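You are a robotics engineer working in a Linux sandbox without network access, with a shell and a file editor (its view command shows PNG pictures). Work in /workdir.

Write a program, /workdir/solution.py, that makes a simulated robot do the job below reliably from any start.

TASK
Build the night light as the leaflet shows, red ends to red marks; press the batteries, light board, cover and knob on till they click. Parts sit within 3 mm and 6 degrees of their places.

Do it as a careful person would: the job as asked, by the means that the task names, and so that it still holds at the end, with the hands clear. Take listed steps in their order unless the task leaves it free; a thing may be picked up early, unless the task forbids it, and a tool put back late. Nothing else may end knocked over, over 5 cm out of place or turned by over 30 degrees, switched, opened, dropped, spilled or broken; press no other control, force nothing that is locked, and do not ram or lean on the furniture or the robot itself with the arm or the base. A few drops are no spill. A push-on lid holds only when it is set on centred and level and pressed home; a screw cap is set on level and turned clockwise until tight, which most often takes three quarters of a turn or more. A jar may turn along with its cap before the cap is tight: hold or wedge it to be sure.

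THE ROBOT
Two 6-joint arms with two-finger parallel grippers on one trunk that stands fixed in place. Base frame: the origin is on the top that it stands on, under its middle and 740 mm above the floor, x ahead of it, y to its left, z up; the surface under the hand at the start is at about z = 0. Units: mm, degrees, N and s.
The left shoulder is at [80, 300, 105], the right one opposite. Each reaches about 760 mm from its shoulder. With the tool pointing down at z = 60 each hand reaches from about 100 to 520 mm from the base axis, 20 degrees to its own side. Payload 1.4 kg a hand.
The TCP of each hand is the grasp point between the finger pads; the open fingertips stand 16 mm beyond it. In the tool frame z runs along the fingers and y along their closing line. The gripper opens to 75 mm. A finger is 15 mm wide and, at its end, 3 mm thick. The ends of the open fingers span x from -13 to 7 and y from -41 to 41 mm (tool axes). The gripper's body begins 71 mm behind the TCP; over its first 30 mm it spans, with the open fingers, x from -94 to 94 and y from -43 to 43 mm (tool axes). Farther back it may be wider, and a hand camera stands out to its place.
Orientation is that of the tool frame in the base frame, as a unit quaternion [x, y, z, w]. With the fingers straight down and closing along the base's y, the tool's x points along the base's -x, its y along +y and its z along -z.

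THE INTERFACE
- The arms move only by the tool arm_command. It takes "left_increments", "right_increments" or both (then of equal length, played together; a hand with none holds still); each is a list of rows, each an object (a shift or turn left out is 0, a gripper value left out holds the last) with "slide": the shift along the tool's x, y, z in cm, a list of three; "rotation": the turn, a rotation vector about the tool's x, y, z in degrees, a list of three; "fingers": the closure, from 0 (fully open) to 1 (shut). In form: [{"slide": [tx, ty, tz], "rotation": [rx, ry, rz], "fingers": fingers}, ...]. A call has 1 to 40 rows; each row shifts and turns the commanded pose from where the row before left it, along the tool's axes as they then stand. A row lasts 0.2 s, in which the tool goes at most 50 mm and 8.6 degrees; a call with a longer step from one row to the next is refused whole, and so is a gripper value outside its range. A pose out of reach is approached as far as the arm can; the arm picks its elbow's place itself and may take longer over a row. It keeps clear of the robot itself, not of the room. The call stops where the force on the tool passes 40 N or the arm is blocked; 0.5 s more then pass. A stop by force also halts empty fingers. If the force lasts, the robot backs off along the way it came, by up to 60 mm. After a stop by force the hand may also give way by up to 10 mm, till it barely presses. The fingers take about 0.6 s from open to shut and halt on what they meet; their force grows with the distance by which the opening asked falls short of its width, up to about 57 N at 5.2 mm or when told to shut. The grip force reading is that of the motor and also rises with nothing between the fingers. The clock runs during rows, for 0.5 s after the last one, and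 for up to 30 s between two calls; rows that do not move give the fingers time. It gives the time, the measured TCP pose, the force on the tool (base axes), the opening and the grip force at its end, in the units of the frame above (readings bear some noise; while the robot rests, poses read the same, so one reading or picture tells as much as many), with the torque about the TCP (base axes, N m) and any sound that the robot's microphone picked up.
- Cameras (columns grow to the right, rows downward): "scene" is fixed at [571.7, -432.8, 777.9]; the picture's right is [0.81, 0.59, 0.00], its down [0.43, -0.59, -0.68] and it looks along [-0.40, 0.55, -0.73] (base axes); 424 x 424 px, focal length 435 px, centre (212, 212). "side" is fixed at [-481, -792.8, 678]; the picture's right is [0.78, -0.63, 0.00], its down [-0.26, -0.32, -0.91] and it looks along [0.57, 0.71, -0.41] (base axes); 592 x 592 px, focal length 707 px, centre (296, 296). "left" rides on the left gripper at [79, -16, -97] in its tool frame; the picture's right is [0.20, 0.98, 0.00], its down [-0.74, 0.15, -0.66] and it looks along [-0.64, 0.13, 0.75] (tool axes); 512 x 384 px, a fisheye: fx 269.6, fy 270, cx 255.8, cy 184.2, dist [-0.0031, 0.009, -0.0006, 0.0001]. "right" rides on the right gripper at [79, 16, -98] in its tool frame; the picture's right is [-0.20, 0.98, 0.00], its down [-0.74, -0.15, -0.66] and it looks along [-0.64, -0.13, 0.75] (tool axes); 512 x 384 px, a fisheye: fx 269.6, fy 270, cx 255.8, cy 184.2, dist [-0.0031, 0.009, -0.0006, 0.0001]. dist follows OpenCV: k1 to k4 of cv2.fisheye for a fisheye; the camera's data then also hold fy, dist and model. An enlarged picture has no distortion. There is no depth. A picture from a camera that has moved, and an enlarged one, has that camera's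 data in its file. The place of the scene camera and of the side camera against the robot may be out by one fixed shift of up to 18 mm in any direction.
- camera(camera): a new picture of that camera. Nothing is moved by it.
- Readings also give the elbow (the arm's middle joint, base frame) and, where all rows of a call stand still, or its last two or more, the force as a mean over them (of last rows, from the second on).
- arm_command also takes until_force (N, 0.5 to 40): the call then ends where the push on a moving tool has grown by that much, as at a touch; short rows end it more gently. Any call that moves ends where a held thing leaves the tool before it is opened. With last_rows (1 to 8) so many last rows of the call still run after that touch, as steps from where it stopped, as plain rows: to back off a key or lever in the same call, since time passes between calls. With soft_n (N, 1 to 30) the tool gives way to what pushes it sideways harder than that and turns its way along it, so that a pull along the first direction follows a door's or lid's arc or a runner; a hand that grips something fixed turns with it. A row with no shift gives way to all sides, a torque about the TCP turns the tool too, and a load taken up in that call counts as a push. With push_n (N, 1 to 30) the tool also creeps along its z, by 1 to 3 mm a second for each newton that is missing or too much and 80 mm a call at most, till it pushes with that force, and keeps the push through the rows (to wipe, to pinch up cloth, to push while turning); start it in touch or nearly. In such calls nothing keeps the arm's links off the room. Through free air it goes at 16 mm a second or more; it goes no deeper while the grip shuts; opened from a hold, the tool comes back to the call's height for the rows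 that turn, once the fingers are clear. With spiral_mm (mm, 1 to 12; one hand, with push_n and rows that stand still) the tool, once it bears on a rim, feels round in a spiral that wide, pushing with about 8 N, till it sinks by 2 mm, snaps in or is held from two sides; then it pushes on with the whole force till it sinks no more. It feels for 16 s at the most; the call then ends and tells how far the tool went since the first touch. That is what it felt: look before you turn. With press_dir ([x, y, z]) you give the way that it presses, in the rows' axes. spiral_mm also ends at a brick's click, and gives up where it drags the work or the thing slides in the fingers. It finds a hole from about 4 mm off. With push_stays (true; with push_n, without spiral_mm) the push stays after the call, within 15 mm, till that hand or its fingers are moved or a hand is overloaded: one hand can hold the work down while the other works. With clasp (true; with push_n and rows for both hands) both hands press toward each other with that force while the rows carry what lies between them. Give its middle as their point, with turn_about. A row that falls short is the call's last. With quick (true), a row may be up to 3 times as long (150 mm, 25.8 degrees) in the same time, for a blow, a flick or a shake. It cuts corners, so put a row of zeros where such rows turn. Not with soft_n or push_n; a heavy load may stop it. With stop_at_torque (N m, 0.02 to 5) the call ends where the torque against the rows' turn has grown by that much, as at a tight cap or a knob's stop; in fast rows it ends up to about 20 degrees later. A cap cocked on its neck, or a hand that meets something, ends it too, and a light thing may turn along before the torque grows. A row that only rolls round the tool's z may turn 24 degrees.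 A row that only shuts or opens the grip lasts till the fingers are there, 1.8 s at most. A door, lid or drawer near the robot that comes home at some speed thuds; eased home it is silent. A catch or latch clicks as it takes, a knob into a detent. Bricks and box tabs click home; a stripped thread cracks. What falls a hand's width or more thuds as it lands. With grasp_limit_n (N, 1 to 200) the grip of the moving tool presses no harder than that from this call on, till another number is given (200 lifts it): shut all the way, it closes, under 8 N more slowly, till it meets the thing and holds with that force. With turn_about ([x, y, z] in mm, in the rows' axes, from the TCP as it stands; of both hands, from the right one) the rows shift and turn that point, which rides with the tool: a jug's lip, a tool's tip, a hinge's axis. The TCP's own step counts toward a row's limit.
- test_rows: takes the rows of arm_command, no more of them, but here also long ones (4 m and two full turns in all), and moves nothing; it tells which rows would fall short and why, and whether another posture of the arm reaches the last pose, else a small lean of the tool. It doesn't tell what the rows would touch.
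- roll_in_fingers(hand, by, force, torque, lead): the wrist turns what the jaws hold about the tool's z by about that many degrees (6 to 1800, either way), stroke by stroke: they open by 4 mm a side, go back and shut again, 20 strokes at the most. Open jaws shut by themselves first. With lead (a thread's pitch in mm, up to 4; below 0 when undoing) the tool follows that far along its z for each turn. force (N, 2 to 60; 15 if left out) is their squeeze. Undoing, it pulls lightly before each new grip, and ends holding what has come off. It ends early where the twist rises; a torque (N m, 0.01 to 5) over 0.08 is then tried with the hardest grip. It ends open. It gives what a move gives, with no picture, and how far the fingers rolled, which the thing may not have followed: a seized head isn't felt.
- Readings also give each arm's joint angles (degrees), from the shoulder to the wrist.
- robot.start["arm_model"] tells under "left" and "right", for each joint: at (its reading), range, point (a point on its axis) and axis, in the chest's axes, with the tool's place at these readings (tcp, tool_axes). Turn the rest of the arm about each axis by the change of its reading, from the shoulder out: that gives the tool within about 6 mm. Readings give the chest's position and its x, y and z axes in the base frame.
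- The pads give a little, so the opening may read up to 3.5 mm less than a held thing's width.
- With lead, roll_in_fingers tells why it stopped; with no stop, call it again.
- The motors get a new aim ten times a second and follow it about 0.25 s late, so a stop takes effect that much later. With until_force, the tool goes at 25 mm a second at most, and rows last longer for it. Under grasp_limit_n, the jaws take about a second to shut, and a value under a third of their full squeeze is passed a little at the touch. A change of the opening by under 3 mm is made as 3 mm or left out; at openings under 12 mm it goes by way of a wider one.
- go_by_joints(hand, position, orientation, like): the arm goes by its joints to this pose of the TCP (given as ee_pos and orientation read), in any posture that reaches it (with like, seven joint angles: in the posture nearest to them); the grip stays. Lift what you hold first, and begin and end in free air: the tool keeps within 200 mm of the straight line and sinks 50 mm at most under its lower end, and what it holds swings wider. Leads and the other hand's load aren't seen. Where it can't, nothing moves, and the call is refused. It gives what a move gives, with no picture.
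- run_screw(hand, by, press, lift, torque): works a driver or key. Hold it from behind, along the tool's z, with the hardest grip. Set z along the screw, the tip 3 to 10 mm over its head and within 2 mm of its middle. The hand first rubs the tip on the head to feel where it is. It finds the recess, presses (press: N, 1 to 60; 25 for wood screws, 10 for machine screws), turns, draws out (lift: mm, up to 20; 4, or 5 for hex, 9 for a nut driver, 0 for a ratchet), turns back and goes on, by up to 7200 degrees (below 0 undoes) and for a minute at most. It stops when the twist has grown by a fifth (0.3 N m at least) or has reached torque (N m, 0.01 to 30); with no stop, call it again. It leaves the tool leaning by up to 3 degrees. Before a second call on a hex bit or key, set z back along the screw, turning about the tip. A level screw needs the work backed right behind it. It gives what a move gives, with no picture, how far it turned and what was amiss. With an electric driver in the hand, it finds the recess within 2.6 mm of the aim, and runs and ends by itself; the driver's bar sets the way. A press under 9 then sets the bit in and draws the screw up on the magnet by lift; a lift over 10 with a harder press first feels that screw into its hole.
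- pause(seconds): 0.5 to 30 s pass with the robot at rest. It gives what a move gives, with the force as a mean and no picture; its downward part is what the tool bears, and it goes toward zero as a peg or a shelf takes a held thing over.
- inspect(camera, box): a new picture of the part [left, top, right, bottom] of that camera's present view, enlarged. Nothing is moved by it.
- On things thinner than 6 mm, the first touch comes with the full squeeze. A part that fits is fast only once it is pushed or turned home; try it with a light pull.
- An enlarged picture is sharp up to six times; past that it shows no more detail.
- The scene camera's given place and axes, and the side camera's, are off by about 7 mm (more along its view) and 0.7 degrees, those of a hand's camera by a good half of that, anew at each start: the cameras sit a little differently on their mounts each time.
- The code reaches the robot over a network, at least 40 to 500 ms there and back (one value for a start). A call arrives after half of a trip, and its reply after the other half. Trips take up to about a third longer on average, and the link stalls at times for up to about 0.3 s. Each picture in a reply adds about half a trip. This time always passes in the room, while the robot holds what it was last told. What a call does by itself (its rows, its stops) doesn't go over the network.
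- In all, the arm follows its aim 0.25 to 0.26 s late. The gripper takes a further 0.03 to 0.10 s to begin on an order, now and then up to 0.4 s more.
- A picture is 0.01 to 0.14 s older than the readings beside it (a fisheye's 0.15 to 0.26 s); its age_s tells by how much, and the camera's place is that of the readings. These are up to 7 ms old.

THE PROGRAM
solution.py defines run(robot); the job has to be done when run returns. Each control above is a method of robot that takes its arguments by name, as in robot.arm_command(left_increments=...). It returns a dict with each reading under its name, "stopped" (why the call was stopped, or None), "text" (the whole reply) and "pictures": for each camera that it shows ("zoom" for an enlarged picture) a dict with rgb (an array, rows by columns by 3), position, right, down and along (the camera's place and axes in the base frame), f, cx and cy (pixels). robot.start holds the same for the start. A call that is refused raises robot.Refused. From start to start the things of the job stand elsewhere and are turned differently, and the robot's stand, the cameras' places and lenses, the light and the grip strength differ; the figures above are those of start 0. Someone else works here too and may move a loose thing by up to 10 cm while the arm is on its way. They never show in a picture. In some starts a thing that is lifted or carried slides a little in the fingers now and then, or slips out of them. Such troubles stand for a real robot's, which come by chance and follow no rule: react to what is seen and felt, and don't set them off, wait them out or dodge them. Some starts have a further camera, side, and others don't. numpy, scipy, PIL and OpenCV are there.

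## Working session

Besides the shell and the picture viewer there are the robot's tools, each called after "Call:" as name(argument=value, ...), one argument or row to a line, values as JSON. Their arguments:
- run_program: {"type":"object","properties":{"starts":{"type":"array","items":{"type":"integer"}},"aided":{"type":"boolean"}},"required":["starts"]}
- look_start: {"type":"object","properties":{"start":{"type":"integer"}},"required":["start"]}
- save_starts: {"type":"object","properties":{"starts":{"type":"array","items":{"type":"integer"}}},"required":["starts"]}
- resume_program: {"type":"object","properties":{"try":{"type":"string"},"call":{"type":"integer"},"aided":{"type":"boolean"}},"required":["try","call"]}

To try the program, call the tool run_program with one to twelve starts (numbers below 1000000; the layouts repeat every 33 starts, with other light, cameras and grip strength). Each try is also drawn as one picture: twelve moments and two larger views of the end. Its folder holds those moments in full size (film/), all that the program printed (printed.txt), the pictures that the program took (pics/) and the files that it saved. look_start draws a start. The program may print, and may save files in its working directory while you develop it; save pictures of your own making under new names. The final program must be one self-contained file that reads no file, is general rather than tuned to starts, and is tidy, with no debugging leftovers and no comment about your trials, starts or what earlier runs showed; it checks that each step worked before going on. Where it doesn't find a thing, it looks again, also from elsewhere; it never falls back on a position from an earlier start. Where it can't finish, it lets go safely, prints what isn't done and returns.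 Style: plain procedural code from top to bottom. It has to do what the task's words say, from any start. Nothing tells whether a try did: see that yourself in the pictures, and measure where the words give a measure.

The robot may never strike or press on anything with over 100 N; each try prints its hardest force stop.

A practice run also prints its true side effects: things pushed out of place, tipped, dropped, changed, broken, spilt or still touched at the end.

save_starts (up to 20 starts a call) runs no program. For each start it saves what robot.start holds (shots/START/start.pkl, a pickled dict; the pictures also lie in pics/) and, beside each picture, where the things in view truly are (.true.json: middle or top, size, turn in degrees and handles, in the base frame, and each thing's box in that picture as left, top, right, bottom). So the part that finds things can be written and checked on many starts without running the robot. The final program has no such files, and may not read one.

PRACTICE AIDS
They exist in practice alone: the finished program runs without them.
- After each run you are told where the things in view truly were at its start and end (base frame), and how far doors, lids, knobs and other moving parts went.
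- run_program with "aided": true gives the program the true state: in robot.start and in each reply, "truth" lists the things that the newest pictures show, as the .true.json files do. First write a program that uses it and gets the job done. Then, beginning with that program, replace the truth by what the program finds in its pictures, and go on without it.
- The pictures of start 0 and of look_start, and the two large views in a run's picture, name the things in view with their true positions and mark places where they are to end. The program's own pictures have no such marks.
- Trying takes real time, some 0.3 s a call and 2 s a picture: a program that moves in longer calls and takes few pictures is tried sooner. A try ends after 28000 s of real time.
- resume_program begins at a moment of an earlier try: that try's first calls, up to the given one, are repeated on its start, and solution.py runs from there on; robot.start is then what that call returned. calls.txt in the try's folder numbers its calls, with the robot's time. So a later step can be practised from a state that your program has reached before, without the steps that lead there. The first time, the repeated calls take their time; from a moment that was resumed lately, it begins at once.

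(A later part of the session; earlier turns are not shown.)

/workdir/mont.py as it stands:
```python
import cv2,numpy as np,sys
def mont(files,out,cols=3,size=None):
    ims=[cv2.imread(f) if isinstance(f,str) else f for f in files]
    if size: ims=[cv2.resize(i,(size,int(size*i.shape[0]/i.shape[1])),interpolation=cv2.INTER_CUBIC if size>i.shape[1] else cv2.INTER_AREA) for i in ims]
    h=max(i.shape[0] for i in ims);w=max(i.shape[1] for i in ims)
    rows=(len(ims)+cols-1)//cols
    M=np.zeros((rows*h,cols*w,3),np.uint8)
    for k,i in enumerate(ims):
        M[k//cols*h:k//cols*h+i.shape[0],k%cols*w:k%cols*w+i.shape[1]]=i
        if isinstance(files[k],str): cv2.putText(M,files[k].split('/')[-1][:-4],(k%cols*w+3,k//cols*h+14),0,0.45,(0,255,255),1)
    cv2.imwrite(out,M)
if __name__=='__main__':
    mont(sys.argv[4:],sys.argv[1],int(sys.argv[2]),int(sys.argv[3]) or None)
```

```bash
cd /workdir && cat lib/57_* lib/58_*
```

```text
# ---------------------------------------------------------------- looking with a hand's camera

def zoom(job, hand, points, rim=10.0):
    """An enlarged picture that holds these points of the camera's frame, as far as they are in view."""
    lens = job["arms"][hand]["lens"]
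    uv = project(lens, points)
    low, high = np.clip(uv.min(0) - rim, 0, lens["size"]), np.clip(uv.max(0) + rim, 0, lens["size"])
    side = np.clip(max(high - low), 56, 300)
    corner = np.clip((low + high - side) / 2, 0, lens["size"] - side)
    reply = job["robot"].inspect(camera=hand, box=[int(v) for v in (*corner, *(corner + side))])
    pic = prepare(reply["pictures"]["zoom"], job["arms"][hand]["tone"])
    pic["hand"] = model_of(hand_solids(job["arms"][hand]["opening"])), inv(job["arms"][hand]["mount"])
    return pic


def in_sight(job, hand, pic, but):
    """The shapes that the hand's camera may show, in its frame, save the named ones."""
    arm, back = job["arms"][hand], inv(camera_pose(job, hand))
    things = {name: back @ T for name, T in thing_poses(job).items()}
    if arm["holds"]:
        things[arm["holds"]] = inv(arm["mount"]) @ arm["grip"]
    scene = [pic["hand"]]
    for name, T in things.items():
        uv = project(pic, apply(T, BULK[name]["points"]))
        if name not in but and T[2, 3] > 0 and (uv.max(0) > 0).all() and (uv.min(0) < pic["size"]).all():
            scene.append((MODELS[name], T))
    return scene


def pixel_doubt(pic, model, T, doubt):
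    """By how many pixels the outline may be off."""
    corners = box(*zip(model["points"].min(0), model["points"].max(0)))
    moves = apply(T @ nudge(np.linalg.cholesky(doubt).T), corners)
    return float(np.median(length(length(project(pic, moves) - project(pic, apply(T, corners))).T)))


def fit_near(pic, model, T, doubt, others):
    """Fit a shape that is expected at T."""
    off = pixel_doubt(pic, model, T, doubt)
    wide = doubt * 4 + spread(0.5, 0.3)
    fits = [fit_pose(pic, model, T, wide, others, reaches=(14, 10, 8, 5, 4, 3) if off > 3 else (8, 6, 4, 3))]
    if off > 6 or fits[0]["share"] < 0.7:
        start = match_colours(pic, model, T, others, min(3 * off + 10, 150))[1]
        fits.append(fit_pose(pic, model, start, wide, others, T, (18, 14, 10, 8, 5, 4, 3, 3)))
    return max(fits, key=lambda fit: fit["share"] * fit["count"] ** 0.3)


def sighted(fit):
    return fit["share"] > 0.55 and fit["count"] >= 20


def observe(job, hand, name):
    """Look at a thing where it is expected and take in what is seen. Tells whether it was there, or close by."""
    renew_left_over(job, hand)
    T, slopes = predict(job, hand, name, job["state"])
    doubt = slopes @ job["doubt"] @ slopes.T + play_of(job, name)
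    model = whole(job, name) if name == "rack" else MODELS[name]
    pic = zoom(job, hand, apply(T, model["points"]), 8 + 2 * pixel_doubt(job["arms"][hand]["lens"], model, T, doubt))
    others = in_sight(job, hand, pic, [part for part in MODELS if name in (part, anchor_of(job, part)[0] if name == "rack" else part)])
    fit = fit_near(pic, model, T, doubt, others)
    seen = sighted(fit) and believe(job, hand, name, fit, 30)
    if sighted(fit) and not seen and name in job["anchors"]:
        SAY(job, '  MOVED?', name, fit["oddness"])
        loosen(job, name, 15, 10)
        seen = believe(job, hand, name, fit)
    TRACE(job, "observe" if seen else "UNSEEN", model, pic, T, fit, others, name)
    return seen


def observe_held(job, hand):
    """See how a thing sits in the fingers. Tells whether it was made out."""
    arm = job["arms"][hand]
    name, T = arm["holds"], inv(arm["mount"]) @ arm["grip"]
    pic = zoom(job, hand, apply(T, MODELS[name]["points"]), 16)
    others = in_sight(job, hand, pic, [name])
    for mm, degrees in ((1, 1.5), (5, 6)):
        doubt = spread(mm, (0.1 if name in BATTERIES else degrees, degrees, 0.1 if name == "knob" else degrees))
        fit = fit_near(pic, MODELS[name], T, doubt, others)
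        TRACE(job, "held", MODELS[name], pic, T, fit, others, name)
        if sighted(fit):
            arm["grip"] = arm["mount"] @ fit["pose"]
            return True
    return False


def find_mount(job, hand):
    """Find where the camera truly sits on the hand from the outline of the fingers at three openings."""
    arm = job["arms"][hand]
    T, doubt = inv(arm["mount"]), spread(4.5, 0.4)
    for opening in (45, 15, 75):
        set_fingers(job, hand, opening)
        pic = zoom(job, hand, apply(T, box((-20, 6), (-opening / 2 - 12, opening / 2 + 12), (-35, 16))), 18)
        model, _ = pic["hand"]
        body = [(model_of([(box((-94, 20), (-80, 80), (-92, -50)), "dark")]), T)]
        fit = fit_pose(pic, model, T, doubt, body, reaches=(40, 30, 20, 14, 8, 5, 4, 3))
        TRACE(job, "mount", model, pic, T, fit, body, "hand")
        if fit["share"] > 0.7:
            T, doubt = fit["pose"], fit["doubt"] + spread(0.1, 0.02)
    arm["mount"] = inv(T)
    return doubt[0, 0] < 1


def view_quality(job, hand, q, points, distance):
    """From 0 to 1: how well the hand's camera shows each point from each of the joint angles q."""
    arm = job["arms"][hand]
    camera = true_frames(arm_errors(job, hand), q, hand)[-1] @ arm["mount"]
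    local = apply(inv(camera), points)
    uv, far = project(arm["lens"], local), length(local)
    framed = ramp(uv[..., 1], 8, 30) * ramp(uv[..., 1], 165, 140) * ramp(np.abs(uv[..., 0] - 256), 235, 190)
    if arm["holds"]:
        grid = np.stack(np.meshgrid(*(np.arange(0, n, 8) for n in arm["lens"]["size"])), -1)
        met = cast_rays(BULK[arm["holds"]], inv(arm["mount"]) @ arm["grip"], rays(arm["lens"], grid).reshape(-1, 3))[1]
        framed *= sample((met < 0).reshape(grid.shape[:2]).astype(np.float32), uv / 8)
    steep = ramp((camera[:, 2, 3:] - points[:, 2]) / far, 0.35, 0.7)
    return framed * steep / (1 + ((far - distance) / distance) ** 2 * np.where(far > distance, 2.0, 4.0))


def choose_view(job, hand, points, weights, distance, unlike=None):
    """Go where the hand's camera shows most of the weighted points. Gives how well it shows each, or None."""
    arm, random = job["arms"][hand], job["random"]
    count = 5000
    targets = points[random.choice(len(points), count, p=weights / weights.sum())]
    aims = turn(Z, random.uniform(-180, 180, count)) @ turn(X, random.uniform(0, 55, count)) @ turn(Z, random.uniform(-180, 180, count))
    cameras = shift(*targets.T) @ aims @ DOWN @ shift(z=-distance * random.uniform(0.7, 1.8, count)) @ turn(X, -21)
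    q = np.vstack([true_joints(arm_errors(job, hand), cameras @ inv(arm["mount"]), hand),
                   random.uniform((-110, -55, 40, 20, -35, -100), (110, 45, 140, 84, 35, 100), (count, 6))])
    q = q[joint_room(q) > 4]
    score = view_quality(job, hand, q, targets[:150], distance).mean(1) / (1 + length((q - arm["q"]) * JOINT_TRAVEL) / 1500)
    if unlike is not None:
        eyes = (frames(q, hand)[-1] @ arm["mount"])[:, :3, 3]
        score *= ramp(length(eyes - unlike), 40, 140)
    room, balls = surroundings(job, hand), arm_balls(job, hand)
    order, tries = np.argsort(-score)[:min(1500, np.count_nonzero(score))], 0
    for some in np.split(order, range(100, len(order), 100)):
        for k in some[clearance(job, hand, q[some], balls, room) > 25][:2]:
            if travel(job, hand, q[k]):
                return view_quality(job, hand, q[k][None], points, distance)[0]
            tries += 1
        if tries > 4:
            break
    return None


# ---------------------------------------------------------------- finding things

# What gives a thing away from afar: the colours of a patch, its middle in the thing's frame, and its size.
MARKS = {"base": (("dark",), (0, 0, 16), 32), "cover": (("wood",), (0, 0, 32), 32), "rack": (tuple(PANELS.values()), (0, 0, 45), 32),
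         "rest": (("brown",), (0, 0, 3), 20), **{name: (("cell",), (-7, 0, 0), 6) for name in BATTERIES},
         "board": (("red",), (-33, 0, 14), 6), "knob": (("dark",), (0, 0, 10), 7)}
GROUND = box(np.arange(-160, 801, 40), np.arange(-840, 841, 40), (0,))
FROM_FOOT = {hand: length(GROUND[:, :2] - FOOT[hand][:2, 3]) for hand in SIDE}


def mask_known(job, hand, pic, without=()):
    """Mark the pixels that show the robot or a known thing, so that nothing is sought there."""
    camera, arm = camera_pose(job, hand), job["arms"][hand]
    uv = np.stack(np.meshgrid(*(np.arange(0, n, 4) + 1.5 for n in pic["size"])), -1)
    directions = rays(pic, uv).reshape(-1, 3)
    scene = [pic["hand"]] + [(BULK[name], inv(camera) @ T) for name, T in thing_poses(job).items() if name not in without]
    scene += [(PLATE, inv(camera) @ FOOT[h] @ shift(z=-105)) for h in SIDE]
    scene += [(BULK[arm["holds"]], inv(arm["mount"]) @ arm["grip"])] if arm["holds"] else []
    hidden = colours_along(scene, directions)[1] >= 0
    upper, outer = body_balls(job, hand, arm["q"], np.zeros((0, 4)))
    balls = np.vstack([robot_balls(job, hand), upper, outer[2:]])
    centres = apply(inv(camera), balls[:, :3])
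    hidden |= (directions @ centres.T > np.sqrt(np.maximum(np.sum(centres ** 2, 1) - (0.85 * balls[:, 3]) ** 2, 0))).any(1)
    hidden |= directions[:, 2] < 0.55
    hidden = cv2.dilate(hidden.reshape(uv.shape[:2]).astype(np.float32), np.ones((3, 3)))
    pic["open"] = 1 - cv2.resize(hidden, pic["rgb"].shape[1::-1], interpolation=cv2.INTER_NEAREST)


def overview(job, hand):
    pic = prepare(job["robot"].camera(camera=hand)["pictures"][hand], job["arms"][hand]["tone"])
    pic["hand"] = model_of(hand_solids(job["arms"][hand]["opening"])), inv(job["arms"][hand]["mount"])
    return pic


def marks_in(job, hand, pic, name):
    """Where the picture shows something like a thing: the score of the match and the pose on the table, best first."""
    (colours, middle, size), camera = MARKS[name], camera_pose(job, hand)
    cell, height = max(2.5, size / 4), height_of(job, name) + middle[2]
    x, y = np.meshgrid(np.arange(-180, 820, cell), np.arange(-860, 860, cell))
    points = np.stack([x, y, 0 * x + height], -1)
    uv = project(pic, apply(inv(camera), points))
    seen = inside(pic, uv) * sample(pic["open"], uv)
    like = seen * sample(sum(colour_map(pic, NAMES.index(colour), 1) for colour in colours), uv)
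    near, far = (cv2.GaussianBlur(like, (0, 0), k * size / cell) / (cv2.GaussianBlur(seen, (0, 0), k * size / cell) + 0.1) for k in (1, 2.5))
    clear = (near - far) * (length(points - camera[:3, 3]) < 800)
    peaks = (clear == cv2.dilate(clear, np.ones((7, 7)))) & (clear > 0.06)
    model, others, marks = whole(job, name), in_sight(job, hand, pic, [name]), []
    turns = turn(Z, np.arange(0, 1 if name == "knob" else 360, 15)) @ shift(*-np.array(middle))
    for point in points[peaks][np.argsort(-clear[peaks])[:12 if name == "knob" else 4]]:
        reach = (4 + 0.6 * size) * pic["f"] / length(point - camera[:3, 3])
        matches = [match_colours(pic, model, T, others, reach) for T in inv(camera) @ shift(*point) @ turns]
        best = int(np.argmax([score for score, _ in matches]))
        ray = camera[:3, :3] @ apply(matches[best][1], middle)
        marks.append((matches[best][0], shift(*camera[:3, 3] + ray * (height - camera[2, 3]) / ray[2]) @ turns[best]))
    return sorted(marks, key=lambda mark: -mark[0])


def height_of(job, name):
    """How high the origin of a loose thing's frame is over the table."""
    return 7.4 if name in BATTERIES else PLACES[name][1][2, 3] if name == "cover" and "base" in job["fitted"] else 0.0


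def lying_doubt(name, mm, degrees):
    """Covariance of a thing that lies somewhere on the table; a battery's end may be propped up."""
    if name in BATTERIES:
        return spread((mm, mm, 1.2), (0.2, 3, degrees))
    return spread((mm, mm, 0.3), (0.25, 0.25, 0.1 if name == "knob" else degrees))


def make_out(job, hand, name, guess):
    """Take a closer look at what may be a thing at the pose guess. Tells whether it is; then it is known from now on."""
    model, back = whole(job, name), inv(camera_pose(job, hand))
    pic = zoom(job, hand, apply(back @ guess, model["points"]), 14)
    others, fits = in_sight(job, hand, pic, [name]), []
    corners = apply(back @ guess, BULK[name]["points"])
    hidden = colours_along(others, corners / length(corners)[:, None])[0] < length(corners) - 30
    if np.mean(inside(pic, project(pic, corners)) & ~hidden) < 0.8:
        return False
    for angle in (0,) if name == "knob" else (0, -12, 12, 180, 168, 192):
        expect(job, name, guess @ turn(Z, angle), lying_doubt(name, 8, 6))
        T, slopes = predict(job, hand, name, job["state"])
        fit = fit_near(pic, model, T, slopes @ job["doubt"] @ slopes.T, others)
        fits.append({**fit, "match": match_colours(pic, model, fit["pose"], others, 2)[0], "angle": angle})
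    fit = max(fits, key=lambda fit: fit["share"] * fit["match"])
    expect(job, name, guess @ turn(Z, fit["angle"]), lying_doubt(name, 60, 30))
    found = sighted(fit) and fit["share"] > 0.7 and fit["match"] > 0.2 and believe(job, hand, name, fit)
    TRACE(job, "found %.2f %s" % (fit["match"], found), model, pic, back @ guess, fit, others, name)
    if found:
        job["known ground"] = np.vstack([job["known ground"], thing_pose(job, name)[:2, 3]])
    else:
        forget(job, name)
    return found


def see_leaflet(job, hand, pic):
    """Find the leaflet in a hand's picture, or make its place more certain."""
    mask_known(job, hand, pic, ["leaflet"])
    camera = camera_pose(job, hand)
    if "leaflet" in job["anchors"]:
        T, score = refine_leaflet(pic, inv(camera) @ thing_pose(job, "leaflet"), 18.0, 5.0, job["random"])
    else:
        T, score = spot_leaflet(pic, camera, job["random"])
    SAY(job, '  leaflet', hand, '%.2f' % score, (camera @ T)[:3, 3])
    if score < 0.65:
        return False
    if "leaflet" not in job["anchors"]:
        place_leaflet(job, camera @ T)
    return believe(job, hand, "leaflet", {"pose": T, "step": np.zeros(6), "noise": spread(6, 1.5)})


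def place_leaflet(job, T):
    expect(job, "leaflet", shift(*T[:2, 3]) @ turn(Z, np.degrees(np.arctan2(T[1, 0], T[0, 0]))), lying_doubt("leaflet", 25, 4))
    job["known ground"] = np.vstack([job["known ground"], T[:2, 3]])


def find_leaflet(job):
    """Try the fixed cameras for the leaflet."""
    for camera in ("scene", "side"):
        if camera in job["robot"].start["pictures"] and "leaflet" not in job["anchors"]:
            pic = prepare(job["robot"].camera(camera=camera)["pictures"][camera])
            T, score = spot_leaflet(pic, pic["camera"], job["random"])
            SAY(job, '  leaflet', camera, '%.2f' % score, (pic["camera"] @ T)[:3, 3])
            if score > 0.65:
                place_leaflet(job, pic["camera"] @ T)


def around(spot, radius):
    return np.exp(-0.5 * (length(GROUND[:, :2] - spot[:2]) / radius) ** 2)


def likely_ground(job):
    """Weights for where things may lie: within reach, and in front of the leaflet."""
    weights = ramp(np.minimum(*FROM_FOOT.values()), 760, 450) * ramp(GROUND[:, 0], -200, 100)
    if "leaflet" in job["anchors"]:
        leaflet = thing_pose(job, "leaflet")
        x, y, _ = apply(inv(leaflet), GROUND).T
        weights *= (0.03 + around(apply(leaflet, (0, -330, 0)), 280)) * ((np.abs(x) > 220) | (y < -110))
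    return weights + 1e-6


def search(job, names, last_seen=None, looks=20):
    """Look over the table from place after place till the things are found. Tells whether they were."""
    weights = {name: likely_ground(job) * (1 if last_seen is None else 0.003 + around(last_seen, 80)) for name in names}
    for _ in range(looks):
        missing = [name for name in names if name not in job["anchors"]]
        if not missing:
            break
        wanted = sum(weights[name] / weights[name].sum() for name in missing)
        hand = max(SIDE, key=lambda h: wanted @ ramp(FROM_FOOT[h], 750, 300) * job["random"].uniform(0.6, 1))
        park(job, OTHER[hand])
        aimed = choose_view(job, hand, GROUND, wanted, 400 if last_seen is None else 300)
        if aimed is None:
            continue
        renew_left_over(job, hand)
        pic = overview(job, hand)
        for name in missing:
            weights[name] *= 1 - 0.4 * aimed
            if name == "leaflet":
                see_leaflet(job, hand, pic)
                continue
            mask_known(job, hand, pic)
            local, size = apply(inv(camera_pose(job, hand)), GROUND), 10 + MARKS[name][2]
            uv = project(pic, local)
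            shown = inside(pic, uv, size) * sample(cv2.erode(pic["open"], np.ones((size, size))), uv[None])[0]
            weights[name] *= 1 - 0.8 * shown * ramp(length(local), 800, 500)
            for score, guess in marks_in(job, hand, pic, name)[:2]:
                SAY(job, '  mark', name, guess[:2, 3], '%.2f' % score)
                if score > 0.2 and make_out(job, hand, name, guess):
                    break
                weights[name] *= 1 + MARKS[name][2] / 7 * ramp(score, 0.1, 0.3) * around(guess[:3, 3], 60)
    return all(name in job["anchors"] for name in names)


def look_at(job, hand, name, distance=230, unlike=None):
    """Go where the hand's camera shows a known thing, and observe it."""
    points = MODELS[name]["points"]
    corners = apply(thing_pose(job, name), box(*zip(points.min(0), points.max(0))))
    if choose_view(job, hand, corners, np.ones(8), distance, unlike) is None:
        return False
    if name == "leaflet":
        renew_left_over(job, hand)
        return see_leaflet(job, hand, overview(job, hand))
    return observe(job, hand, name)


def nearer_hand(T):
    return "left" if T[1, 3] > 0 else "right"


def survey(job):
    """Find all the things on the table."""
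    find_leaflet(job)
    if not search(job, ["leaflet"]):
        raise Trouble("the leaflet was not found")
    search(job, [name for name in MARKS if name != "rest"])
    search(job, ["rest"], looks=4)
    any(look_at(job, nearer_hand(thing_pose(job, "leaflet")), "leaflet", 450) for _ in range(3))
```

```bash
cd /workdir && cat lib/60_* lib/70_* lib/90_*; cat devlib/wrap.py; cat build.sh
```

```text
# ---------------------------------------------------------------- choosing a grip

def grip_pose(x, y, tip, heading, pitch):
    """The tool in a part's frame: fingertips down to the height tip over (x, y), pitched about their closing line."""
    tool = turn(Z, heading) @ DOWN @ turn(Y, pitch)
    lowest = apply(tool, [(-5, 0, 16), (6, 0, 16), (-17, 0, 2)])[:, 2].min()
    pad = apply(tool, (0, 0, 11))
    return shift(x - pad[0], y - pad[1], tip - lowest) @ tool


def grips_of(name):
    """The ways to hold a part: the tool's pose in its frame, the width there, a cost, and whether it can be fitted so."""
    pitches, steepest = np.arange(-60, 36, 5.0), 35
    if name in BATTERIES:
        spots = [(x, 0, -5.3, heading, 14.2, abs(x) * 2, x == 0) for x in (0, -12, 12) for heading in (0, 180)]
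        spots += [(0, 0, -5.3, heading, 50.0, 30, False) for heading in (90, -90)]
    elif name == "board":
        spots = [(x, 0, 4.5, heading, 36.0, abs(x), abs(x) < 15) for x in (0, -10, 10, -30, 30) for heading in (0, 180)]
    elif name == "cover":
        spots = [(x, 19, 33.5, heading, 49.4, abs(x), abs(x) < 15) for x in (0, -12, 12, -25, 25) for heading in (0, 180)]
    elif name == "knob":
        spots = [(0, 0, 4.0, 0, 21.8, 0, True)]
    else:
        pitches, steepest = np.arange(-75, 76, 5.0), 75
        tips = {"wave": ((0, 32), (30, 32)), "hill": ((35, 55),), "mountain": ((0, 78), (36, 76)),
                "sun": ((0, 105), (20, 96), (28, 96), (50, 66))}[name]
        spots = [(x, 0, tip, 0, 4.0, abs(x) * 0.3, True) for offset, tip in tips for x in sorted({offset, -offset})]
    return [{"tool": grip_pose(x, y, tip, heading, pitch), "width": width, "cost": cost + 0.4 * abs(pitch) + 0.01 * pitch ** 2,
             "fits": fits and abs(pitch) <= steepest} for x, y, tip, heading, width, cost, fits in spots for pitch in pitches]


def stances_of(name, purpose):
    """How the hand may be turned about a part to "take", "fit" or "lay" it: the turns, what they add to its height, their costs.

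    A turn either leaves the part as it looks, or leans it by what it will put up with."""
    spins = np.arange(0, 360, 15) if name == "knob" else (0, 180) if name in PANELS else (0,)
    if name in PANELS:
        leans, lift, cost = (0, -2.5, 2.5), 0.0, 8.0
    elif name in BATTERIES:
        leans, lift, cost = (0, -10, 10, -20, 20, -30, 30), 0.17 * (purpose == "take"), 1.0
    else:
        leans, lift, cost = (0, -6, 6, -12, 12) if purpose == "take" and name == "board" else (0,), 0.25, 4.0
    spins, leans = (v.ravel() for v in np.meshgrid(spins, leans))
    return turn(Z, spins) @ turn(X, leans), lift * np.abs(leans), cost * np.abs(leans)


GRIPS = {name: grips_of(name) for name in PLACES}
RISE = {"first battery": 38, "second battery": 38, "board": 30, "cover": 55, "knob": 28, **{name: 20 for name in PANELS}}
PLAY = {"take": 12, "fit": 7, "lay": 8}
UNFIT = -1000.0


def rate_grips(job, hand, name, where, grips, purpose):
    """How well the hand gets to each grip on the part at the pose where, and straight up from there.

    Gives for each grip a score (UNFIT where it does not), and the turn and lift of its best stance."""
    turns, lifts, costs = stances_of(name, purpose)
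    tools = shift(z=lifts) @ where @ turns @ np.array([grip["tool"] for grip in grips])[:, None]
    q = true_joints(arm_errors(job, hand), shift(z=RISE[name] * np.array([0, 0.5, 1]))[:, None, None] @ tools, hand)
    reach = joint_room(q).min(0)
    score = np.full(reach.shape, UNFIT)
    room = surroundings(job, hand, name, parked=True)
    widths = np.array([grip["width"] for grip in grips])[:, None]
    for width in np.unique(widths):
        fit = (widths == width) & (reach > 1.5)
        if fit.any():
            balls = hand_balls(hand, min(75, width + PLAY[purpose]))
            free = clearance(job, hand, q[:, fit], balls, room).min(0)
            wide = clearance(job, hand, q[:, fit], balls[30:], room).min(0)
            score[fit] = np.where(free > -0.5, 3 * np.minimum(wide, 12) + 4 * np.minimum(reach[fit], 8) + 5 * np.minimum(free, 1), UNFIT)
    best = (score - costs).argmax(1)
    return (score - costs).max(1), turns[best], lifts[best]


def best_pick(job, name, where, at_place):
    """The best way to take a part from the pose where. at_place rates, for each hand, every grip at the part's place."""
    picks = []
    for hand in SIDE:
        scores, turns, lifts = rate_grips(job, hand, name, where, GRIPS[name], "take")
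        scores += np.maximum(at_place[hand], UNFIT if name in PANELS else REGRIP) - [grip["cost"] for grip in GRIPS[name]]
        k = scores.argmax()
        picks.append({"hand": hand, "grip": GRIPS[name][k], "turn": turns[k], "lift": lifts[k], "score": scores[k],
                      "direct": at_place[hand][k] > REGRIP})
    return max(picks, key=lambda pick: pick["score"])


REGRIP = -70.0


def rate_place(job, name):
    fits = [grip["fits"] for grip in GRIPS[name]]
    return {hand: np.where(fits, rate_grips(job, hand, name, place_of(job, name), GRIPS[name], "fit")[0], UNFIT) for hand in SIDE}


def choose_halt(job, hand, name, grip):
    """A free spot on the table where the hand can lay the part that it holds, to take it anew: its pose there, and the turn."""
    random, at_place, room = job["random"], rate_place(job, name), surroundings(job, hand)
    spots = GROUND + random.uniform(-20, 20, GROUND.shape) * (1, 1, 0)
    free = np.maximum.reduceat((spots + (0, 0, 5)) @ room["planes"][:, :3].T + room["planes"][:, 3], room["first"], axis=1).min(1)
    free = np.minimum(free, length(spots[:, :2]) - 60) - length(BULK[name]["points"][:, :2]).max()
    fitter = max(SIDE, key=lambda h: at_place[h].max())
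    weights = ramp(free, 0, 50) * ((spots[:, :2] @ room["bounds"][:, :2].T + room["bounds"][:, 2]).max(1) < 20) * (spots[:, 0] > 60)
    weights = weights * np.prod([ramp(FROM_FOOT[h], 120, 220) * ramp(FROM_FOOT[h], 540, 380) for h in (hand, fitter)], 0)
    best = UNFIT / 2, None, None
    for n, spot in enumerate(spots[random.choice(len(spots), 150, p=(weights + 1e-9) / (weights + 1e-9).sum())]):
        T = shift(*spot[:2], height_of(job, name)) @ turn(Z, random.uniform(-180, 180))
        (score,), (like,), _ = rate_grips(job, hand, name, T, [grip], "lay")
        if score > 0 and weights.max() > 0:
            score += best_pick(job, name, T, at_place)["score"] - 0.03 * length(spot - tool_pose(job, hand)[:3, 3])
            best = max(best, (score, T, like), key=lambda halt: halt[0])
        if best[0] > 200 - 2 * n:
            break
    return best[1:]


# ---------------------------------------------------------------- handling the parts

# How far over its seat a part first meets what it goes onto, and how far over it it rests until it is pressed.
RIM = {**{name: 13 for name in BATTERIES}, "board": 4, "cover": 17, "knob": 12, **{name: 13.5 for name in PANELS}}
REST = {**{name: 5 for name in BATTERIES}, "board": 2, "cover": 1.5, "knob": 2, **{name: 0 for name in PANELS}}
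ASIDES = ((0, 0), (0, 0), (0, 1.2), (0, -1.2), (1.5, 0), (-1.5, 0), (0, 2.4), (0, -2.4))


def joints_for(job, hand, tool):
    return true_joints(arm_errors(job, hand), tool, hand)


def go(job, hand, tool, opening=None):
    """Travel to a true pose of the tool."""
    q = joints_for(job, hand, tool)
    if joint_room(q) < 0 or not (park(job, OTHER[hand]) and travel(job, hand, q, opening)):
        raise Setback("the " + hand + " hand found no way")


def look_again(job, hand, name):
    """Look for a thing from elsewhere. If it is not there, it counts as lost."""
    anchor = anchor_of(job, name)[0]
    if not look_at(job, hand, anchor, 230, camera_pose(job, hand)[:3, 3]):
        job["last seen"][anchor] = thing_pose(job, anchor)[:3, 3]
        forget(job, anchor)
        raise Setback("the " + anchor + " is not where it was")


def approach(job, hand, name, hover, opening=None):
    """Bring the hand to the pose that hover() gives, and look at the thing from there."""
    go(job, hand, hover(), opening)
    if not observe(job, hand, name):
        look_again(job, hand, name)
        go(job, hand, hover(), opening)
    miss = gap(tool_pose(job, hand), hover())
    if length(miss[:3]) > 12 or length(miss[3:]) > 8:
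        raise Setback("the " + name + " has moved")
    if length(miss[:3]) > 4:
        glide(job, hand, hover())
        observe(job, hand, name)


def unsure(job, hand, name, tool):
    """Whether a thing's place against the hand is known too roughly to go near it."""
    _, slopes = predict(job, hand, name, job["state"], joints_for(job, hand, tool))
    return np.trace((slopes @ job["doubt"] @ slopes.T)[:3, :3]) > 6 ** 2


def take(job, name, pick):
    """Grasp a part and lift it."""
    hand, grip = pick["hand"], pick["grip"]
    arm, opening = job["arms"][hand], min(75, grip["width"] + PLAY["take"] + 2)

    def tool_at(height):
        return shift(z=height + pick["lift"]) @ thing_pose(job, name) @ pick["turn"] @ grip["tool"]

    if unsure(job, hand, name, tool_at(0)):
        park(job, OTHER[hand])
        look_again(job, hand, name)
    approach(job, hand, name, lambda: tool_at(RISE[name]), opening)
    if joint_room(joints_for(job, hand, tool_at(0))) < 0:
        raise Setback("the " + name + " is out of this hand's reach")
    glide(job, hand, tool_at(0), 6)
    settle(job, hand, tool_at(0), 1.2, tries=3)
    if length(gap(tool_pose(job, hand), tool_at(0))[:3]) < 4:
        set_fingers(job, hand, 0)
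    SAY(job, 'closed', name, arm["opening"], gap(tool_pose(job, hand), tool_at(0)))
    if not max(grip["width"] - 4, 2) < arm["opening"] < grip["width"] + 2:
        set_fingers(job, hand, opening)
        glide(job, hand, tool_at(RISE[name]), 6)
        loosen(job, name, 4, 6)
        raise Setback("the fingers missed the " + name)
    lifted = tool_at(RISE[name])
    arm.update(holds=name, width=grip["width"], grip=inv(tool_pose(job, hand)) @ thing_pose(job, name) @ pick["turn"])
    arm["grip"][1, 3] = inv(grip["tool"])[1, 3]
    forget(job, name)
    glide(job, hand, lifted, 6)
    observe_held(job, hand)


def release(job, hand, rise):
    """Take the load off the part, open the fingers and draw them up."""
    arm = job["arms"][hand]
    glide(job, hand, tool_pose(job, hand), 2, free=False)
    arm["holds"], upward = None, tool_pose(job, hand)
    set_fingers(job, hand, min(75, max(13, arm["width"] + 8)))
    heights = np.arange(5, rise + 11, 5.0)
    reached = joint_room(joints_for(job, hand, shift(z=heights) @ upward)) > 0
    glide(job, hand, shift(z=max(heights[reached], default=rise)) @ upward, 8)


def held_grip(arm):
    return {"tool": inv(arm["grip"]), "width": arm["width"]}


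def lay_down(job, hand):
    """Lay the held part on the table, where it can be taken in a better way."""
    arm = job["arms"][hand]
    name = arm["holds"]
    T, like = choose_halt(job, hand, name, held_grip(arm))
    if T is None:
        raise Setback("there is no spot to lay down the " + name)
    SAY(job, 'halt', name, T[:3, 3])
    go(job, hand, shift(z=RISE[name]) @ T @ like @ inv(arm["grip"]))
    observe_held(job, hand)
    glide(job, hand, shift(z=6) @ T @ like @ inv(arm["grip"]), 6)
    glide(job, hand, shift(z=-3) @ T @ like @ inv(arm["grip"]), 2, free=False)
    release(job, hand, RISE[name])
    expect(job, name, T, lying_doubt(name, 3, 4))
    observe(job, hand, name)


def press(job, hand, forces):
    """Press the held part down with each of these forces in turn, till it clicks."""
    arm = job["arms"][hand]
    start, clicks = arm["aim"], job["clicks"]
    for force in forces:
        aim = start + yielding(job, hand, np.array([0, 0, -force]), arm["grip"][:3, 3])
        if send(job, hand, np.vstack([np.linspace(arm["aim"], aim, 5)[1:]] + [aim] * 3)) or job["clicks"] > clicks:
            break
    SAY(job, '  pressed', force, job["clicks"] > clicks)
    send(job, hand, np.linspace(arm["aim"], start, 6)[1:])


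def look_past_cover(job, hand, hover):
    """The cover hides the base below it, so look at the base from either side first."""
    room, balls = surroundings(job, hand, parked=True), arm_balls(job, hand)
    sides = joints_for(job, hand, shift(z=10) @ hover @ shift(y=(105, -105)))
    sides = sides[(joint_room(sides) > 2) & (clearance(job, hand, sides, balls, room) > 8)]
    park(job, OTHER[hand])
    if not any([travel(job, hand, q) and observe(job, hand, "base") for q in sides]):
        look_again(job, hand, "base")


def insert(job, hand, like):
    """Set the held part on its place and press it home. Tells whether it sits; then the hand has let go of it."""
    arm = job["arms"][hand]
    name = arm["holds"]
    holder, place = PLACES[name]

    def tool_at(height, aside=(0, 0)):
        return thing_pose(job, holder) @ shift(*aside, height) @ place @ like @ inv(arm["grip"])

    def height():
        return (inv(place_of(job, name)) @ tool_pose(job, hand) @ arm["grip"])[2, 3]

    if unsure(job, hand, holder, tool_at(0)):
        park(job, OTHER[hand])
        look_again(job, hand, holder)
    if name == "cover":
        look_past_cover(job, hand, tool_at(RISE[name]))
        go(job, hand, tool_at(RISE[name]))
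    else:
        approach(job, hand, holder, lambda: tool_at(RISE[name]))
    for aside in ASIDES:
        observe_held(job, hand)
        if joint_room(joints_for(job, hand, np.array([tool_at(0), tool_at(RIM[name] + 3)]))).min() < 0:
            raise Setback("the " + name + " sits badly in the fingers")
        glide(job, hand, tool_at(RIM[name] + 3, aside), 5)
        if name != "cover":
            observe(job, hand, holder)
        settle(job, hand, tool_at(RIM[name] + 2, aside), 0.6, arm["grip"][:3, 3])
        clicks = job["clicks"]
        glide(job, hand, tool_at(REST[name] - 3, aside), 2, free=False)
        SAY(job, 'down', name, aside, gap(place_of(job, name) @ like, tool_pose(job, hand) @ arm["grip"]), arm["force"])
        if height() < REST[name] + 3 and job["clicks"] == clicks:
            press(job, hand, (4,) if name in PANELS else range(6, 37, 5))
        if height() < 2 if name in PANELS else job["clicks"] > clicks:
            release(job, hand, RISE[name])
            job["fitted"][name] = holder, place @ like if name in PANELS else place
            loosen(job, holder, 0.5, 0.4)
            return True
        glide(job, hand, shift(z=RIM[name] + 4 - height()) @ tool_pose(job, hand), 3, free=False)
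        loosen(job, holder, 0.7, 0.5)
    glide(job, hand, tool_at(RISE[name]), 5)
    return False


def join_lamp(job):
    """With the cover on, the lamp is known by the cover."""
    T, down = thing_pose(job, "cover"), inv(PLACES["cover"][1])
    inside_parts = {name: ("cover", down @ place) for name, (holder, place) in job["fitted"].items() if holder == "base"}
    del job["anchors"]["base"]
    job["fitted"].update(inside_parts, base=("cover", down))
    expect(job, "cover", T, spread((4, 4, 0.5), (0.3, 0.3, 2)))


def find_lost(job):
    """Search again for whatever has gone missing."""
    held = [arm["holds"] for arm in job["arms"].values()]
    for name in MODELS:
        if name not in (*job["anchors"], *job["fitted"], *held, "rest"):
            if name not in MARKS or not search(job, [name], job["last seen"].get(name)):
                raise Trouble("the " + name + " was not found")


def fit_part(job, name):
    """Bring a part to its place, by way of the table where one grip does not serve for both ends."""
    for _ in range(14):
        try:
            find_lost(job)
            hand = next((hand for hand, arm in job["arms"].items() if arm["holds"]), None)
            if hand is None:
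                pick = best_pick(job, name, thing_pose(job, name), rate_place(job, name))
                SAY(job, '=====', name, pick["hand"], 'score %.0f' % pick["score"], pick["direct"], 'pitch %.0f' % np.degrees(np.arccos(-pick["grip"]["tool"][2, 2])))
                KEEP(job, 'pick ' + name)
                if pick["score"] < UNFIT / 2:
                    raise Trouble("no hand can take the " + name)
                take(job, name, pick)
                hand = pick["hand"]
                job["arms"][hand]["direct"] = pick["direct"]
            arm = job["arms"][hand]
            (score,), (like,), _ = rate_grips(job, hand, name, place_of(job, name), [held_grip(arm)], "fit")
            if arm["direct"] and score > UNFIT / 2 and insert(job, hand, like):
                if name == "cover":
                    join_lamp(job)
                observe(job, hand, name)
                return
            if name not in PANELS:
                arm["direct"] = False
                lay_down(job, hand)
        except Setback as setback:
            print("Trying again:", setback)
            SAY(job, 'SETBACK', setback)
    raise Trouble("the " + name + " could not be fitted")


# ---------------------------------------------------------------- the job

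def begin(robot):
    """All that the program knows and keeps up to date."""
    job = {"robot": robot, "random": np.random.default_rng(0), "clicks": 0, "last seen": {}, "anchors": {}, "fitted": {},
           "state": np.zeros(44 + 6 * len(MODELS)), "doubt": np.diag(np.r_[ARM_SPREAD, ARM_SPREAD, np.zeros(6 * len(MODELS))] ** 2),
           "arms": {hand: {"holds": None, "looked from": np.zeros(6)} for hand in SIDE}}
    job["fitted"].update({name: ("rack", shift(0, y, 6)) for name, y in zip(PANELS, RACK_Y)})
    take_readings(job, robot.start)
    for hand, arm in job["arms"].items():
        lens = prepare(robot.start["pictures"].get(hand) or robot.camera(camera=hand)["pictures"][hand])
        arm.update(aim=arm["q"], droop=np.zeros(6), lens=lens, tone=lens["tone"], mount=inv(arm["read"]) @ lens["camera"])
    job["known ground"] = np.array([T[:2, 3] for hand, arm in job["arms"].items()
                                    for T in (FOOT[hand], FOOT[hand] @ shift(-70, -30 * SIDE[hand]), arm["read"])])
    return job


def raise_hand(job, hand):
    """Up and back, where nothing on the table can be met."""
    arm = job["arms"][hand]
    q = arm["q"]
    outward = turn(Z, q[0]) @ turn(Y, -15) @ turn(Z, -q[0])
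    lifted = shift(z=70) @ pose(outward[:3, :3] @ arm["read"][:3, :3], arm["read"][:3, 3])
    if glide(job, hand, lifted, 20.0) or not swing(job, hand, [np.r_[q[0], PARKED[hand][1:5], q[5]]]):
        raise Trouble("the " + hand + " arm is blocked")




def run(robot):
    job, done = begin(robot), []
    try:
        for hand in SIDE:
            raise_hand(job, hand)
            find_mount(job, hand)
        survey(job)
        KEEP(job, 'surveyed')
        for name in PLACES:
            fit_part(job, name)
            done.append(name)
    except Trouble as trouble:
        print("Stopped:", trouble)
    for hand in SIDE:
        park(job, hand)
    left = [name for name in PLACES if name not in done]
    print("Not fitted: " + ", ".join(left) if left else "The night light is built.")


# ---------------------------------------------------------------- development wrapper
import pickle, time, traceback, sys
np.set_printoptions(precision=1, suppress=True, linewidth=200)
TRUE = {'lamp base': 'base', 'slotted cover': 'cover', 'panel rack': 'rack', 'light board': 'board', 'battery': 'first battery', 'dimmer knob': 'knob', 'battery rest': 'rest', 'leaflet': 'leaflet', **{p + ' panel': p for p in PANELS}}
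SAID = open('said.txt', 'w')
DEV = {'n': 0, 'traces': []}
def true_pose(t):
    return shift(*t['centre'][:2], t['foot_top_z'][0] + (7.1 if t['name'] == 'battery' else 0)) @ turn(Z, t['yaw'])
class Logged:
    def __init__(self, robot):
        self.r = robot; self.log = []; self.start = robot.start; self.Refused = robot.Refused; self.calls = 0; self.last = robot.start
        self.log.append(('start', {}, self.strip(robot.start), 0))
    def strip(self, r):
        d = {k: v for k, v in r.items() if k != 'pictures'}
        d['pictures'] = {k: {a: b for a, b in p.items() if a != 'rgb'} for k, p in r.get('pictures', {}).items()}
        return d
    def __getattr__(self, name):
        f = getattr(self.r, name)
        def call(**kw):
            t = time.time()
            r = f(**kw)
            self.calls += 1; self.last = r
            self.log.append((name, kw, self.strip(r), time.time() - t))
            return r
        return call
def SAY(job, *a, only=True):
    if not only: return
    r = job['robot']
    t = [e[2]['time_s'] for e in r.log[-8:] if 'time_s' in e[2]]
    print('[%d %.0fs]' % (r.calls, t[-1] if t else -1), *a, file=SAID, flush=True)
def overlay(pic, model, poses, others):
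    im = cv2.cvtColor(np.ascontiguousarray(pic['rgb']), cv2.COLOR_RGB2BGR)
    for T, c in poses:
        try:
            s = outline_samples(pic, model, T, others, 6.0)
            for u, v in project(pic, apply(T, s['P'])): cv2.circle(im, (int(round(u * 8)), int(round(v * 8))), 6, c, -1, cv2.LINE_AA, 3)
        except Exception: pass
    return im
def TRACE(job, tag, model, pic, T, fit, others, label):
    DEV['n'] += 1
    SAY(job, '  #%d %s %s share %.2f n %d odd %.0f moved' % (DEV['n'], tag, label, fit['share'], fit['count'], fit.get('oddness', -1)), gap(T, fit['pose']))
    im = overlay(pic, model, [(T, (255, 0, 255)), (fit['pose'], (0, 255, 0))], others)
    cv2.putText(im, '%d %s %s %.2f' % (DEV['n'], tag, label, fit['share']), (4, 16), 0, 0.55, (0, 255, 255), 2)
    cv2.imwrite('t%03d.jpg' % DEV['n'], im, [cv2.IMWRITE_JPEG_QUALITY, 80])
    DEV['traces'].append({'n': DEV['n'], 'call': job['robot'].calls, 'tag': tag, 'name': label, 'T': T, 'fit': fit, 'q': {h: a['q'] for h, a in job['arms'].items()},
                          'mount': {h: a['mount'] for h, a in job['arms'].items()}, 'tone': pic['tone'],
                          'others': [(next((k for k, m in MODELS.items() if m is o), 'hand'), P) for o, P in others],
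                          'opening': {h: a['opening'] for h, a in job['arms'].items()}})
def KEEP(job, tag):
    DEV.setdefault('jobs', {})[(job['robot'].calls, tag)] = pickle.dumps({k: ({h: {a: ({x: y for x, y in b.items() if isinstance(x, str) and x not in ('rgb', 'feature', 'balanced')} if a == 'lens' else b) for a, b in arm.items()} for h, arm in v.items()} if k == 'arms' else v) for k, v in job.items() if k not in ('robot', 'fixed')})
real_run = run
def run(robot):
    r = Logged(robot); t = time.process_time()
    try:
        real_run(r)
    except Exception:
        traceback.print_exc(file=sys.stdout)
    finally:
        print('calls', r.calls, 'cpu %.0f' % (time.process_time() - t))
        pickle.dump({'log': r.log, **DEV}, open('log.pkl', 'wb'))
#!/bin/bash
# build.sh dev [extra.py]  |  build.sh final
cd /workdir
if [ "$1" = final ]; then cat lib/*.py | grep -v -E '^\s*(TRACE|SAY|KEEP)\(' | cat -s > /tmp/s.py; python3 - <<'PY'
import re
s=''.join(open(f).read() for f in sorted(__import__('glob').glob('/workdir/lib/*.py')))
s=re.sub(r'^[ ]*(TRACE|SAY|KEEP)\(.*\n','',s,flags=re.M)
open('/workdir/solution.py','w').write(s.rstrip()+'\n')
PY
else cat lib/*.py $2 devlib/wrap.py > solution.py; fi
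python3 -m py_compile solution.py && wc -l solution.py
```

```bash
cd /workdir && cat held_test.py lib.py said.py ed.py; ls runs | tail -30; cat calls.py
```

```text
exec(open('/workdir/lib.py').read())
from said import traces
PAD = shift(z=10)
def sliding(grip, mm, degrees):
    slopes = gap(grip, PAD @ nudge(0.01 * np.eye(6)) @ inv(PAD) @ grip).T / 0.01
    return slopes @ spread((mm, 0.3, mm), (0.5, degrees, 0.5)) @ slopes.T
def flat(grip):
    """put the panel's plane on the pads' plane"""
    n = grip[:3, 1] * np.sign(grip[1, 1])
    G = PAD @ nudge(np.r_[0, 0, 0, np.degrees(np.cross(n, (0, 1, 0)))]) @ inv(PAD) @ grip
    return shift(y=-G[1, 3]) @ G
if __name__ == '__main__':
    cases = []
    for run in sorted(glob.glob('runs/01[56]_*')):
        last = None; k = 0
        for t in traces(run):
            if t['tag'] == 'held ' + sys.argv[1] and t['call'] != last and k < 2:
                cases.append((run[5:], t['n'])); last = t['call']; k += 1
    data = [load_trace(*c) for c in cases]
    for tone in eval(sys.argv[2]):
        if tone: TONES[NAMES.index(PANELS[sys.argv[1]])] = tone
        out = []
        for (run, n), (t, pic, others, hand) in zip(cases, data):
            pic = {k: v for k, v in pic.items() if isinstance(k, str)}
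            M = t['mount'][hand]; G = flat(M @ t['T']); T = inv(M) @ G
            f = fit_near(pic, MODELS[sys.argv[1]], T, sliding(G, 2.5, 1.5), others)
            out.append(f['share'])
            if len(sys.argv) > 3: print(run, n, 'old %.2f new %.2f' % (t['fit']['share'], f['share']), gap(T, f['pose']), np.sqrt(np.diag(f['doubt'])))
        print(tone, np.percentile(out, [0, 10, 25, 50, 75]))
import json, glob, pickle, os, sys, time
for _f in sorted(glob.glob('/workdir/lib/*.py')): exec(compile(open(_f).read(), _f, 'exec'))
from mont import mont
np.set_printoptions(precision=2, suppress=True, linewidth=220)
TRUE = {'lamp base': 'base', 'slotted cover': 'cover', 'panel rack': 'rack', 'light board': 'board', 'battery': 'first battery', 'battery2': 'second battery', 'dimmer knob': 'knob', 'battery rest': 'rest', 'leaflet': 'leaflet', **{p + ' panel': p for p in PANELS}}
def true_pose(t):
    return shift(*t['centre'][:2], t['foot_top_z'][0] + (7.1 if t['name'] == 'battery' else 0)) @ turn(Z, t['yaw'])
def layout(s):
    th = {}
    for f in sorted(glob.glob(f'/workdir/shots/{s % 33}/pics/*.true.json')):
        for t in json.load(open(f))['things']:
            k = t['name']
            if k == 'battery' and 'battery' in th and np.hypot(*(np.array(th['battery']['centre']) - t['centre'])[:2]) > 10: k = 'battery2'
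            th[k] = t
    return {TRUE[k]: true_pose(t) for k, t in th.items()}
def SAY(job, *a, only=True): print(*a) if only else None
def TRACE(*a): pass
def KEEP(*a): pass
def load_job(run, tag):
    L = pickle.load(open(f'/workdir/runs/{run}/log.pkl', 'rb'))
    key = [k for k in L['jobs'] if tag == k[0] or tag == k[1]][0]
    return pickle.loads(L['jobs'][key]), L
_LOGS = {}
def load_trace(run, n):
    """the trace n of a run with its picture"""
    if run not in _LOGS: _LOGS[run] = pickle.load(open(f'/workdir/runs/{run}/log.pkl', 'rb'))
    L = _LOGS[run]
    t = [t for t in L['traces'] if t['n'] == n][0]
    k = sum(e[0] == 'inspect' for e in L['log'][:t['call'] + 1])
    f = sorted(glob.glob(f'/workdir/runs/{run}/pics/*_zoom.png'))[k - 1]
    hand = L['log'][t['call']][1]['camera']
    p = dict(L['log'][t['call']][2]['pictures']['zoom'], rgb=cv2.imread(f)[..., ::-1])
    pic = prepare(p, t['tone'])
    pic['hand'] = model_of(hand_solids(t['opening'][hand])), inv(t['mount'][hand])
    others = [pic['hand'] if k == 'hand' else (MODELS[k], P) for k, P in t['others']]
    return t, pic, others, hand
def overlay(pic, model, poses, others):
    im = cv2.cvtColor(np.ascontiguousarray(pic['rgb']), cv2.COLOR_RGB2BGR)
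    for T, c in poses:
        s = outline_samples(pic, model, T, others, 6.0)
        for u, v in project(pic, apply(T, s['P'])): cv2.circle(im, (int(round(u * 8)), int(round(v * 8))), 6, c, -1, cv2.LINE_AA, 3)
    return im
import re,sys,glob,numpy as np
def traces(run):
    for l in open(run+'/said.txt'):
        m=re.match(r'\[(\d+) (\d+)s\]\s+#(\d+) (.*) share (\S+) n (\d+) odd (\S+) moved \[(.*)\]',l)
        if m: yield dict(call=int(m[1]),t=int(m[2]),n=int(m[3]),tag=m[4],share=float(m[5]),count=int(m[6]),odd=float(m[7]),mv=np.array(m[8].split(),float),line=l.rstrip())
if __name__=='__main__':
    for run in sorted(glob.glob('runs/'+sys.argv[1])):
        for t in traces(run):
            if t['tag'].startswith('held') and t['share']>0.6 and np.linalg.norm(t['mv'][:3])>2.5: print(run[5:],t['line'])
import os
os.chdir('/workdir')
def sub(f,a,b,n=1):
    f = f if '/' in f else [os.path.join('lib',x) for x in sorted(os.listdir('lib')) if x.startswith(f)][0]
    s=open(f).read(); assert s.count(a)>=1,(f,a); open(f,'w').write(s.replace(a,b) if n==0 else s.replace(a,b,n))
def cut(f,start,end,new):
    """replace from the line starting with `start` up to (not incl.) the one starting with `end` (None: file end)"""
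    f = f if '/' in f else [os.path.join('lib',x) for x in sorted(os.listdir('lib')) if x.startswith(f)][0]
    s=open(f).read(); i=s.index(start); j=len(s) if end is None else s.index(end,i+1)
    open(f,'w').write(s[:i]+new+s[j:])
008_start10
009_start7
010_start7
011_start1
011_start7
012_start0
012_start1
012_start2
013_start0
013_start1
013_start2
014_start1
014_start15
014_start2
014_start31
015_start34
015_start35
015_start48
016_start33
016_start36
016_start37
016_start38
016_start39
016_start40
016_start41
016_start42
016_start43
016_start44
016_start45
016_start46
import pickle,sys,numpy as np
np.set_printoptions(precision=1, suppress=True, linewidth=200)
d=pickle.load(open('runs/%s/log.pkl'%sys.argv[1],'rb'))
h=sys.argv[2]
for i in range(int(sys.argv[3]),int(sys.argv[4])+1):
    n,kw,r,t=d['log'][i]
    if h+'_ee_pos' in r and n=='arm_command':
        print(i,'%.1f'%r['time_s'],np.array(r[h+'_ee_pos']),'F',np.array(r.get(h+'_mean force',r[h+'_force'])),'op',r[h+'_opening'],r[h+'_gripper_force'],r.get('heard'),r['stopped'])
    else: print(i,n)
```

```bash
cd /workdir && grep -n -B4 -A3 "slipped out" runs/01[56]_*/said.txt | cut -c1-210
```

```text
runs/015_start48/said.txt-32-[45 78s]   #18 observe first battery share 0.99 n 150 odd 1 moved [ 1.1  0.2  2.2 -0.2 -0.1  0.1]
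runs/015_start48/said.txt-33-[49 84s]     unsettled [ 0.1 -0.7  1.2 -0.  -0.   0.1]
runs/015_start48/said.txt-34-[50 86s] closed first battery 12.9 [ 0.3 -1.2  1.   0.2  0.   0.1]
runs/015_start48/said.txt-35-[51 88s]   STOPPED stopped in row 6 (left hand): the held thing left the tool; the commanded pose is now the measured one 0.0
runs/015_start48/said.txt:36:[51 88s] SETBACK the first battery slipped out of the fingers
runs/015_start48/said.txt-37-[53 91s]   mark first battery [538.4 321. ] 0.66
runs/015_start48/said.txt-38-[54 91s]   #19 found 0.84 True first battery share 0.86 n 91 odd 3 moved [-1.2 -1.7 -2.3  0.6 -0.   5.2]
runs/015_start48/said.txt-39-[54 91s] ===== first battery left score 141 True pitch 10
--
runs/015_start48/said.txt-92-[169 297s]   #51 observe cover share 0.97 n 355 odd 3 moved [-0.6  4.5  1.8  0.6  0.2  0. ]
runs/015_start48/said.txt-93-[173 305s] closed cover 49.0 [-0.1 -0.2  0.2  0.   0.1 -0.1]
runs/015_start48/said.txt-94-[175 308s]   #52 held cover share 0.74 n 221 odd -1 moved [ 0.3  0.5  1.4  1.3  0.3 -0.3]
runs/015_start48/said.txt-95-[176 311s]   STOPPED stopped in row 10 (left hand): the held thing left the tool; the commanded pose is now the measured one 0.0
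runs/015_start48/said.txt:96:[176 311s] SETBACK the cover slipped out of the fingers
runs/015_start48/said.txt-97-[178 313s]   mark cover [401.4 378. ] 0.52
runs/015_start48/said.txt-98-[179 313s]   #53 found 0.61 True cover share 0.95 n 326 odd 0 moved [-1.3 -2.4  0.5  0.2  0.1  5.3]
runs/015_start48/said.txt-99-[179 313s] ===== cover left score 141 True pitch 10
--
runs/016_start36/said.txt-87-[174 375s] ===== cover left score 1 False pitch 5
runs/016_start36/said.txt-88-[176 380s]   #45 observe cover share 1.00 n 386 odd 4 moved [-2.  -1.9 -0.4  0.   0.   0.4]
runs/016_start36/said.txt-89-[178 385s] closed cover 49.2 [-0.9  0.1  0.2 -0.1 -0.2  0.1]
runs/016_start36/said.txt-90-[179 388s]   STOPPED stopped in row 10 (left hand): the held thing left the tool; the commanded pose is now the measured one 0.0
runs/016_start36/said.txt:91:[179 388s] SETBACK the cover slipped out of the fingers
runs/016_start36/said.txt-92-[181 390s]   mark cover [380. 452.] 0.62
runs/016_start36/said.txt-93-[182 390s]   #46 found 0.67 True cover share 0.98 n 314 odd 0 moved [ 1.   1.9 -0.1 -0.  -0.1 -3.2]
runs/016_start36/said.txt-94-[182 390s] ===== cover left score 1 False pitch 5
--
runs/016_start42/said.txt-146-[288 581s] ===== hill right score 136 True pitch 0
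runs/016_start42/said.txt-147-[291 593s]   #84 observe hill share 0.75 n 79 odd 1 moved [ 0.9  0.4 -0.1  0.2 -0.6 -0. ]
runs/016_start42/said.txt-148-[294 598s] closed hill 3.1 [-0.5  0.  -0.8 -0.2  0.2  0.1]
runs/016_start42/said.txt-149-[295 600s]   STOPPED stopped in row 6 (right hand): the held thing left the tool; the commanded pose is now the measured one 0.0
runs/016_start42/said.txt:150:[295 600s] SETBACK the hill slipped out of the fingers
--
runs/016_start43/said.txt-69-[91 198s]   #25 observe second battery share 0.96 n 132 odd 1 moved [-0.9  0.3 -0.7  0.  -0.1 -0.3]
runs/016_start43/said.txt-70-[94 204s] closed second battery 12.7 [ 0.9  0.2  0.5  0.1 -0.1 -0.1]
runs/016_start43/said.txt-71-[96 206s]   #26 held second battery share 1.00 n 85 odd -1 moved [0.3 0.2 1.2 0.  0.4 0.1]
runs/016_start43/said.txt-72-[97 209s]   STOPPED stopped in row 9 (left hand): the held thing left the tool; the commanded pose is now the measured one 0.0
runs/016_start43/said.txt:73:[97 209s] SETBACK the second battery slipped out of the fingers
runs/016_start43/said.txt-74-[99 212s]   mark second battery [133.  617.2] 0.66
runs/016_start43/said.txt-75-[100 212s]   #27 found 0.81 True second battery share 0.98 n 97 odd 0 moved [ 2.3  0.5 -1.7 -0.1  0.4 -2.5]
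runs/016_start43/said.txt-76-[100 212s] ===== second battery left score 146 True pitch 0
```

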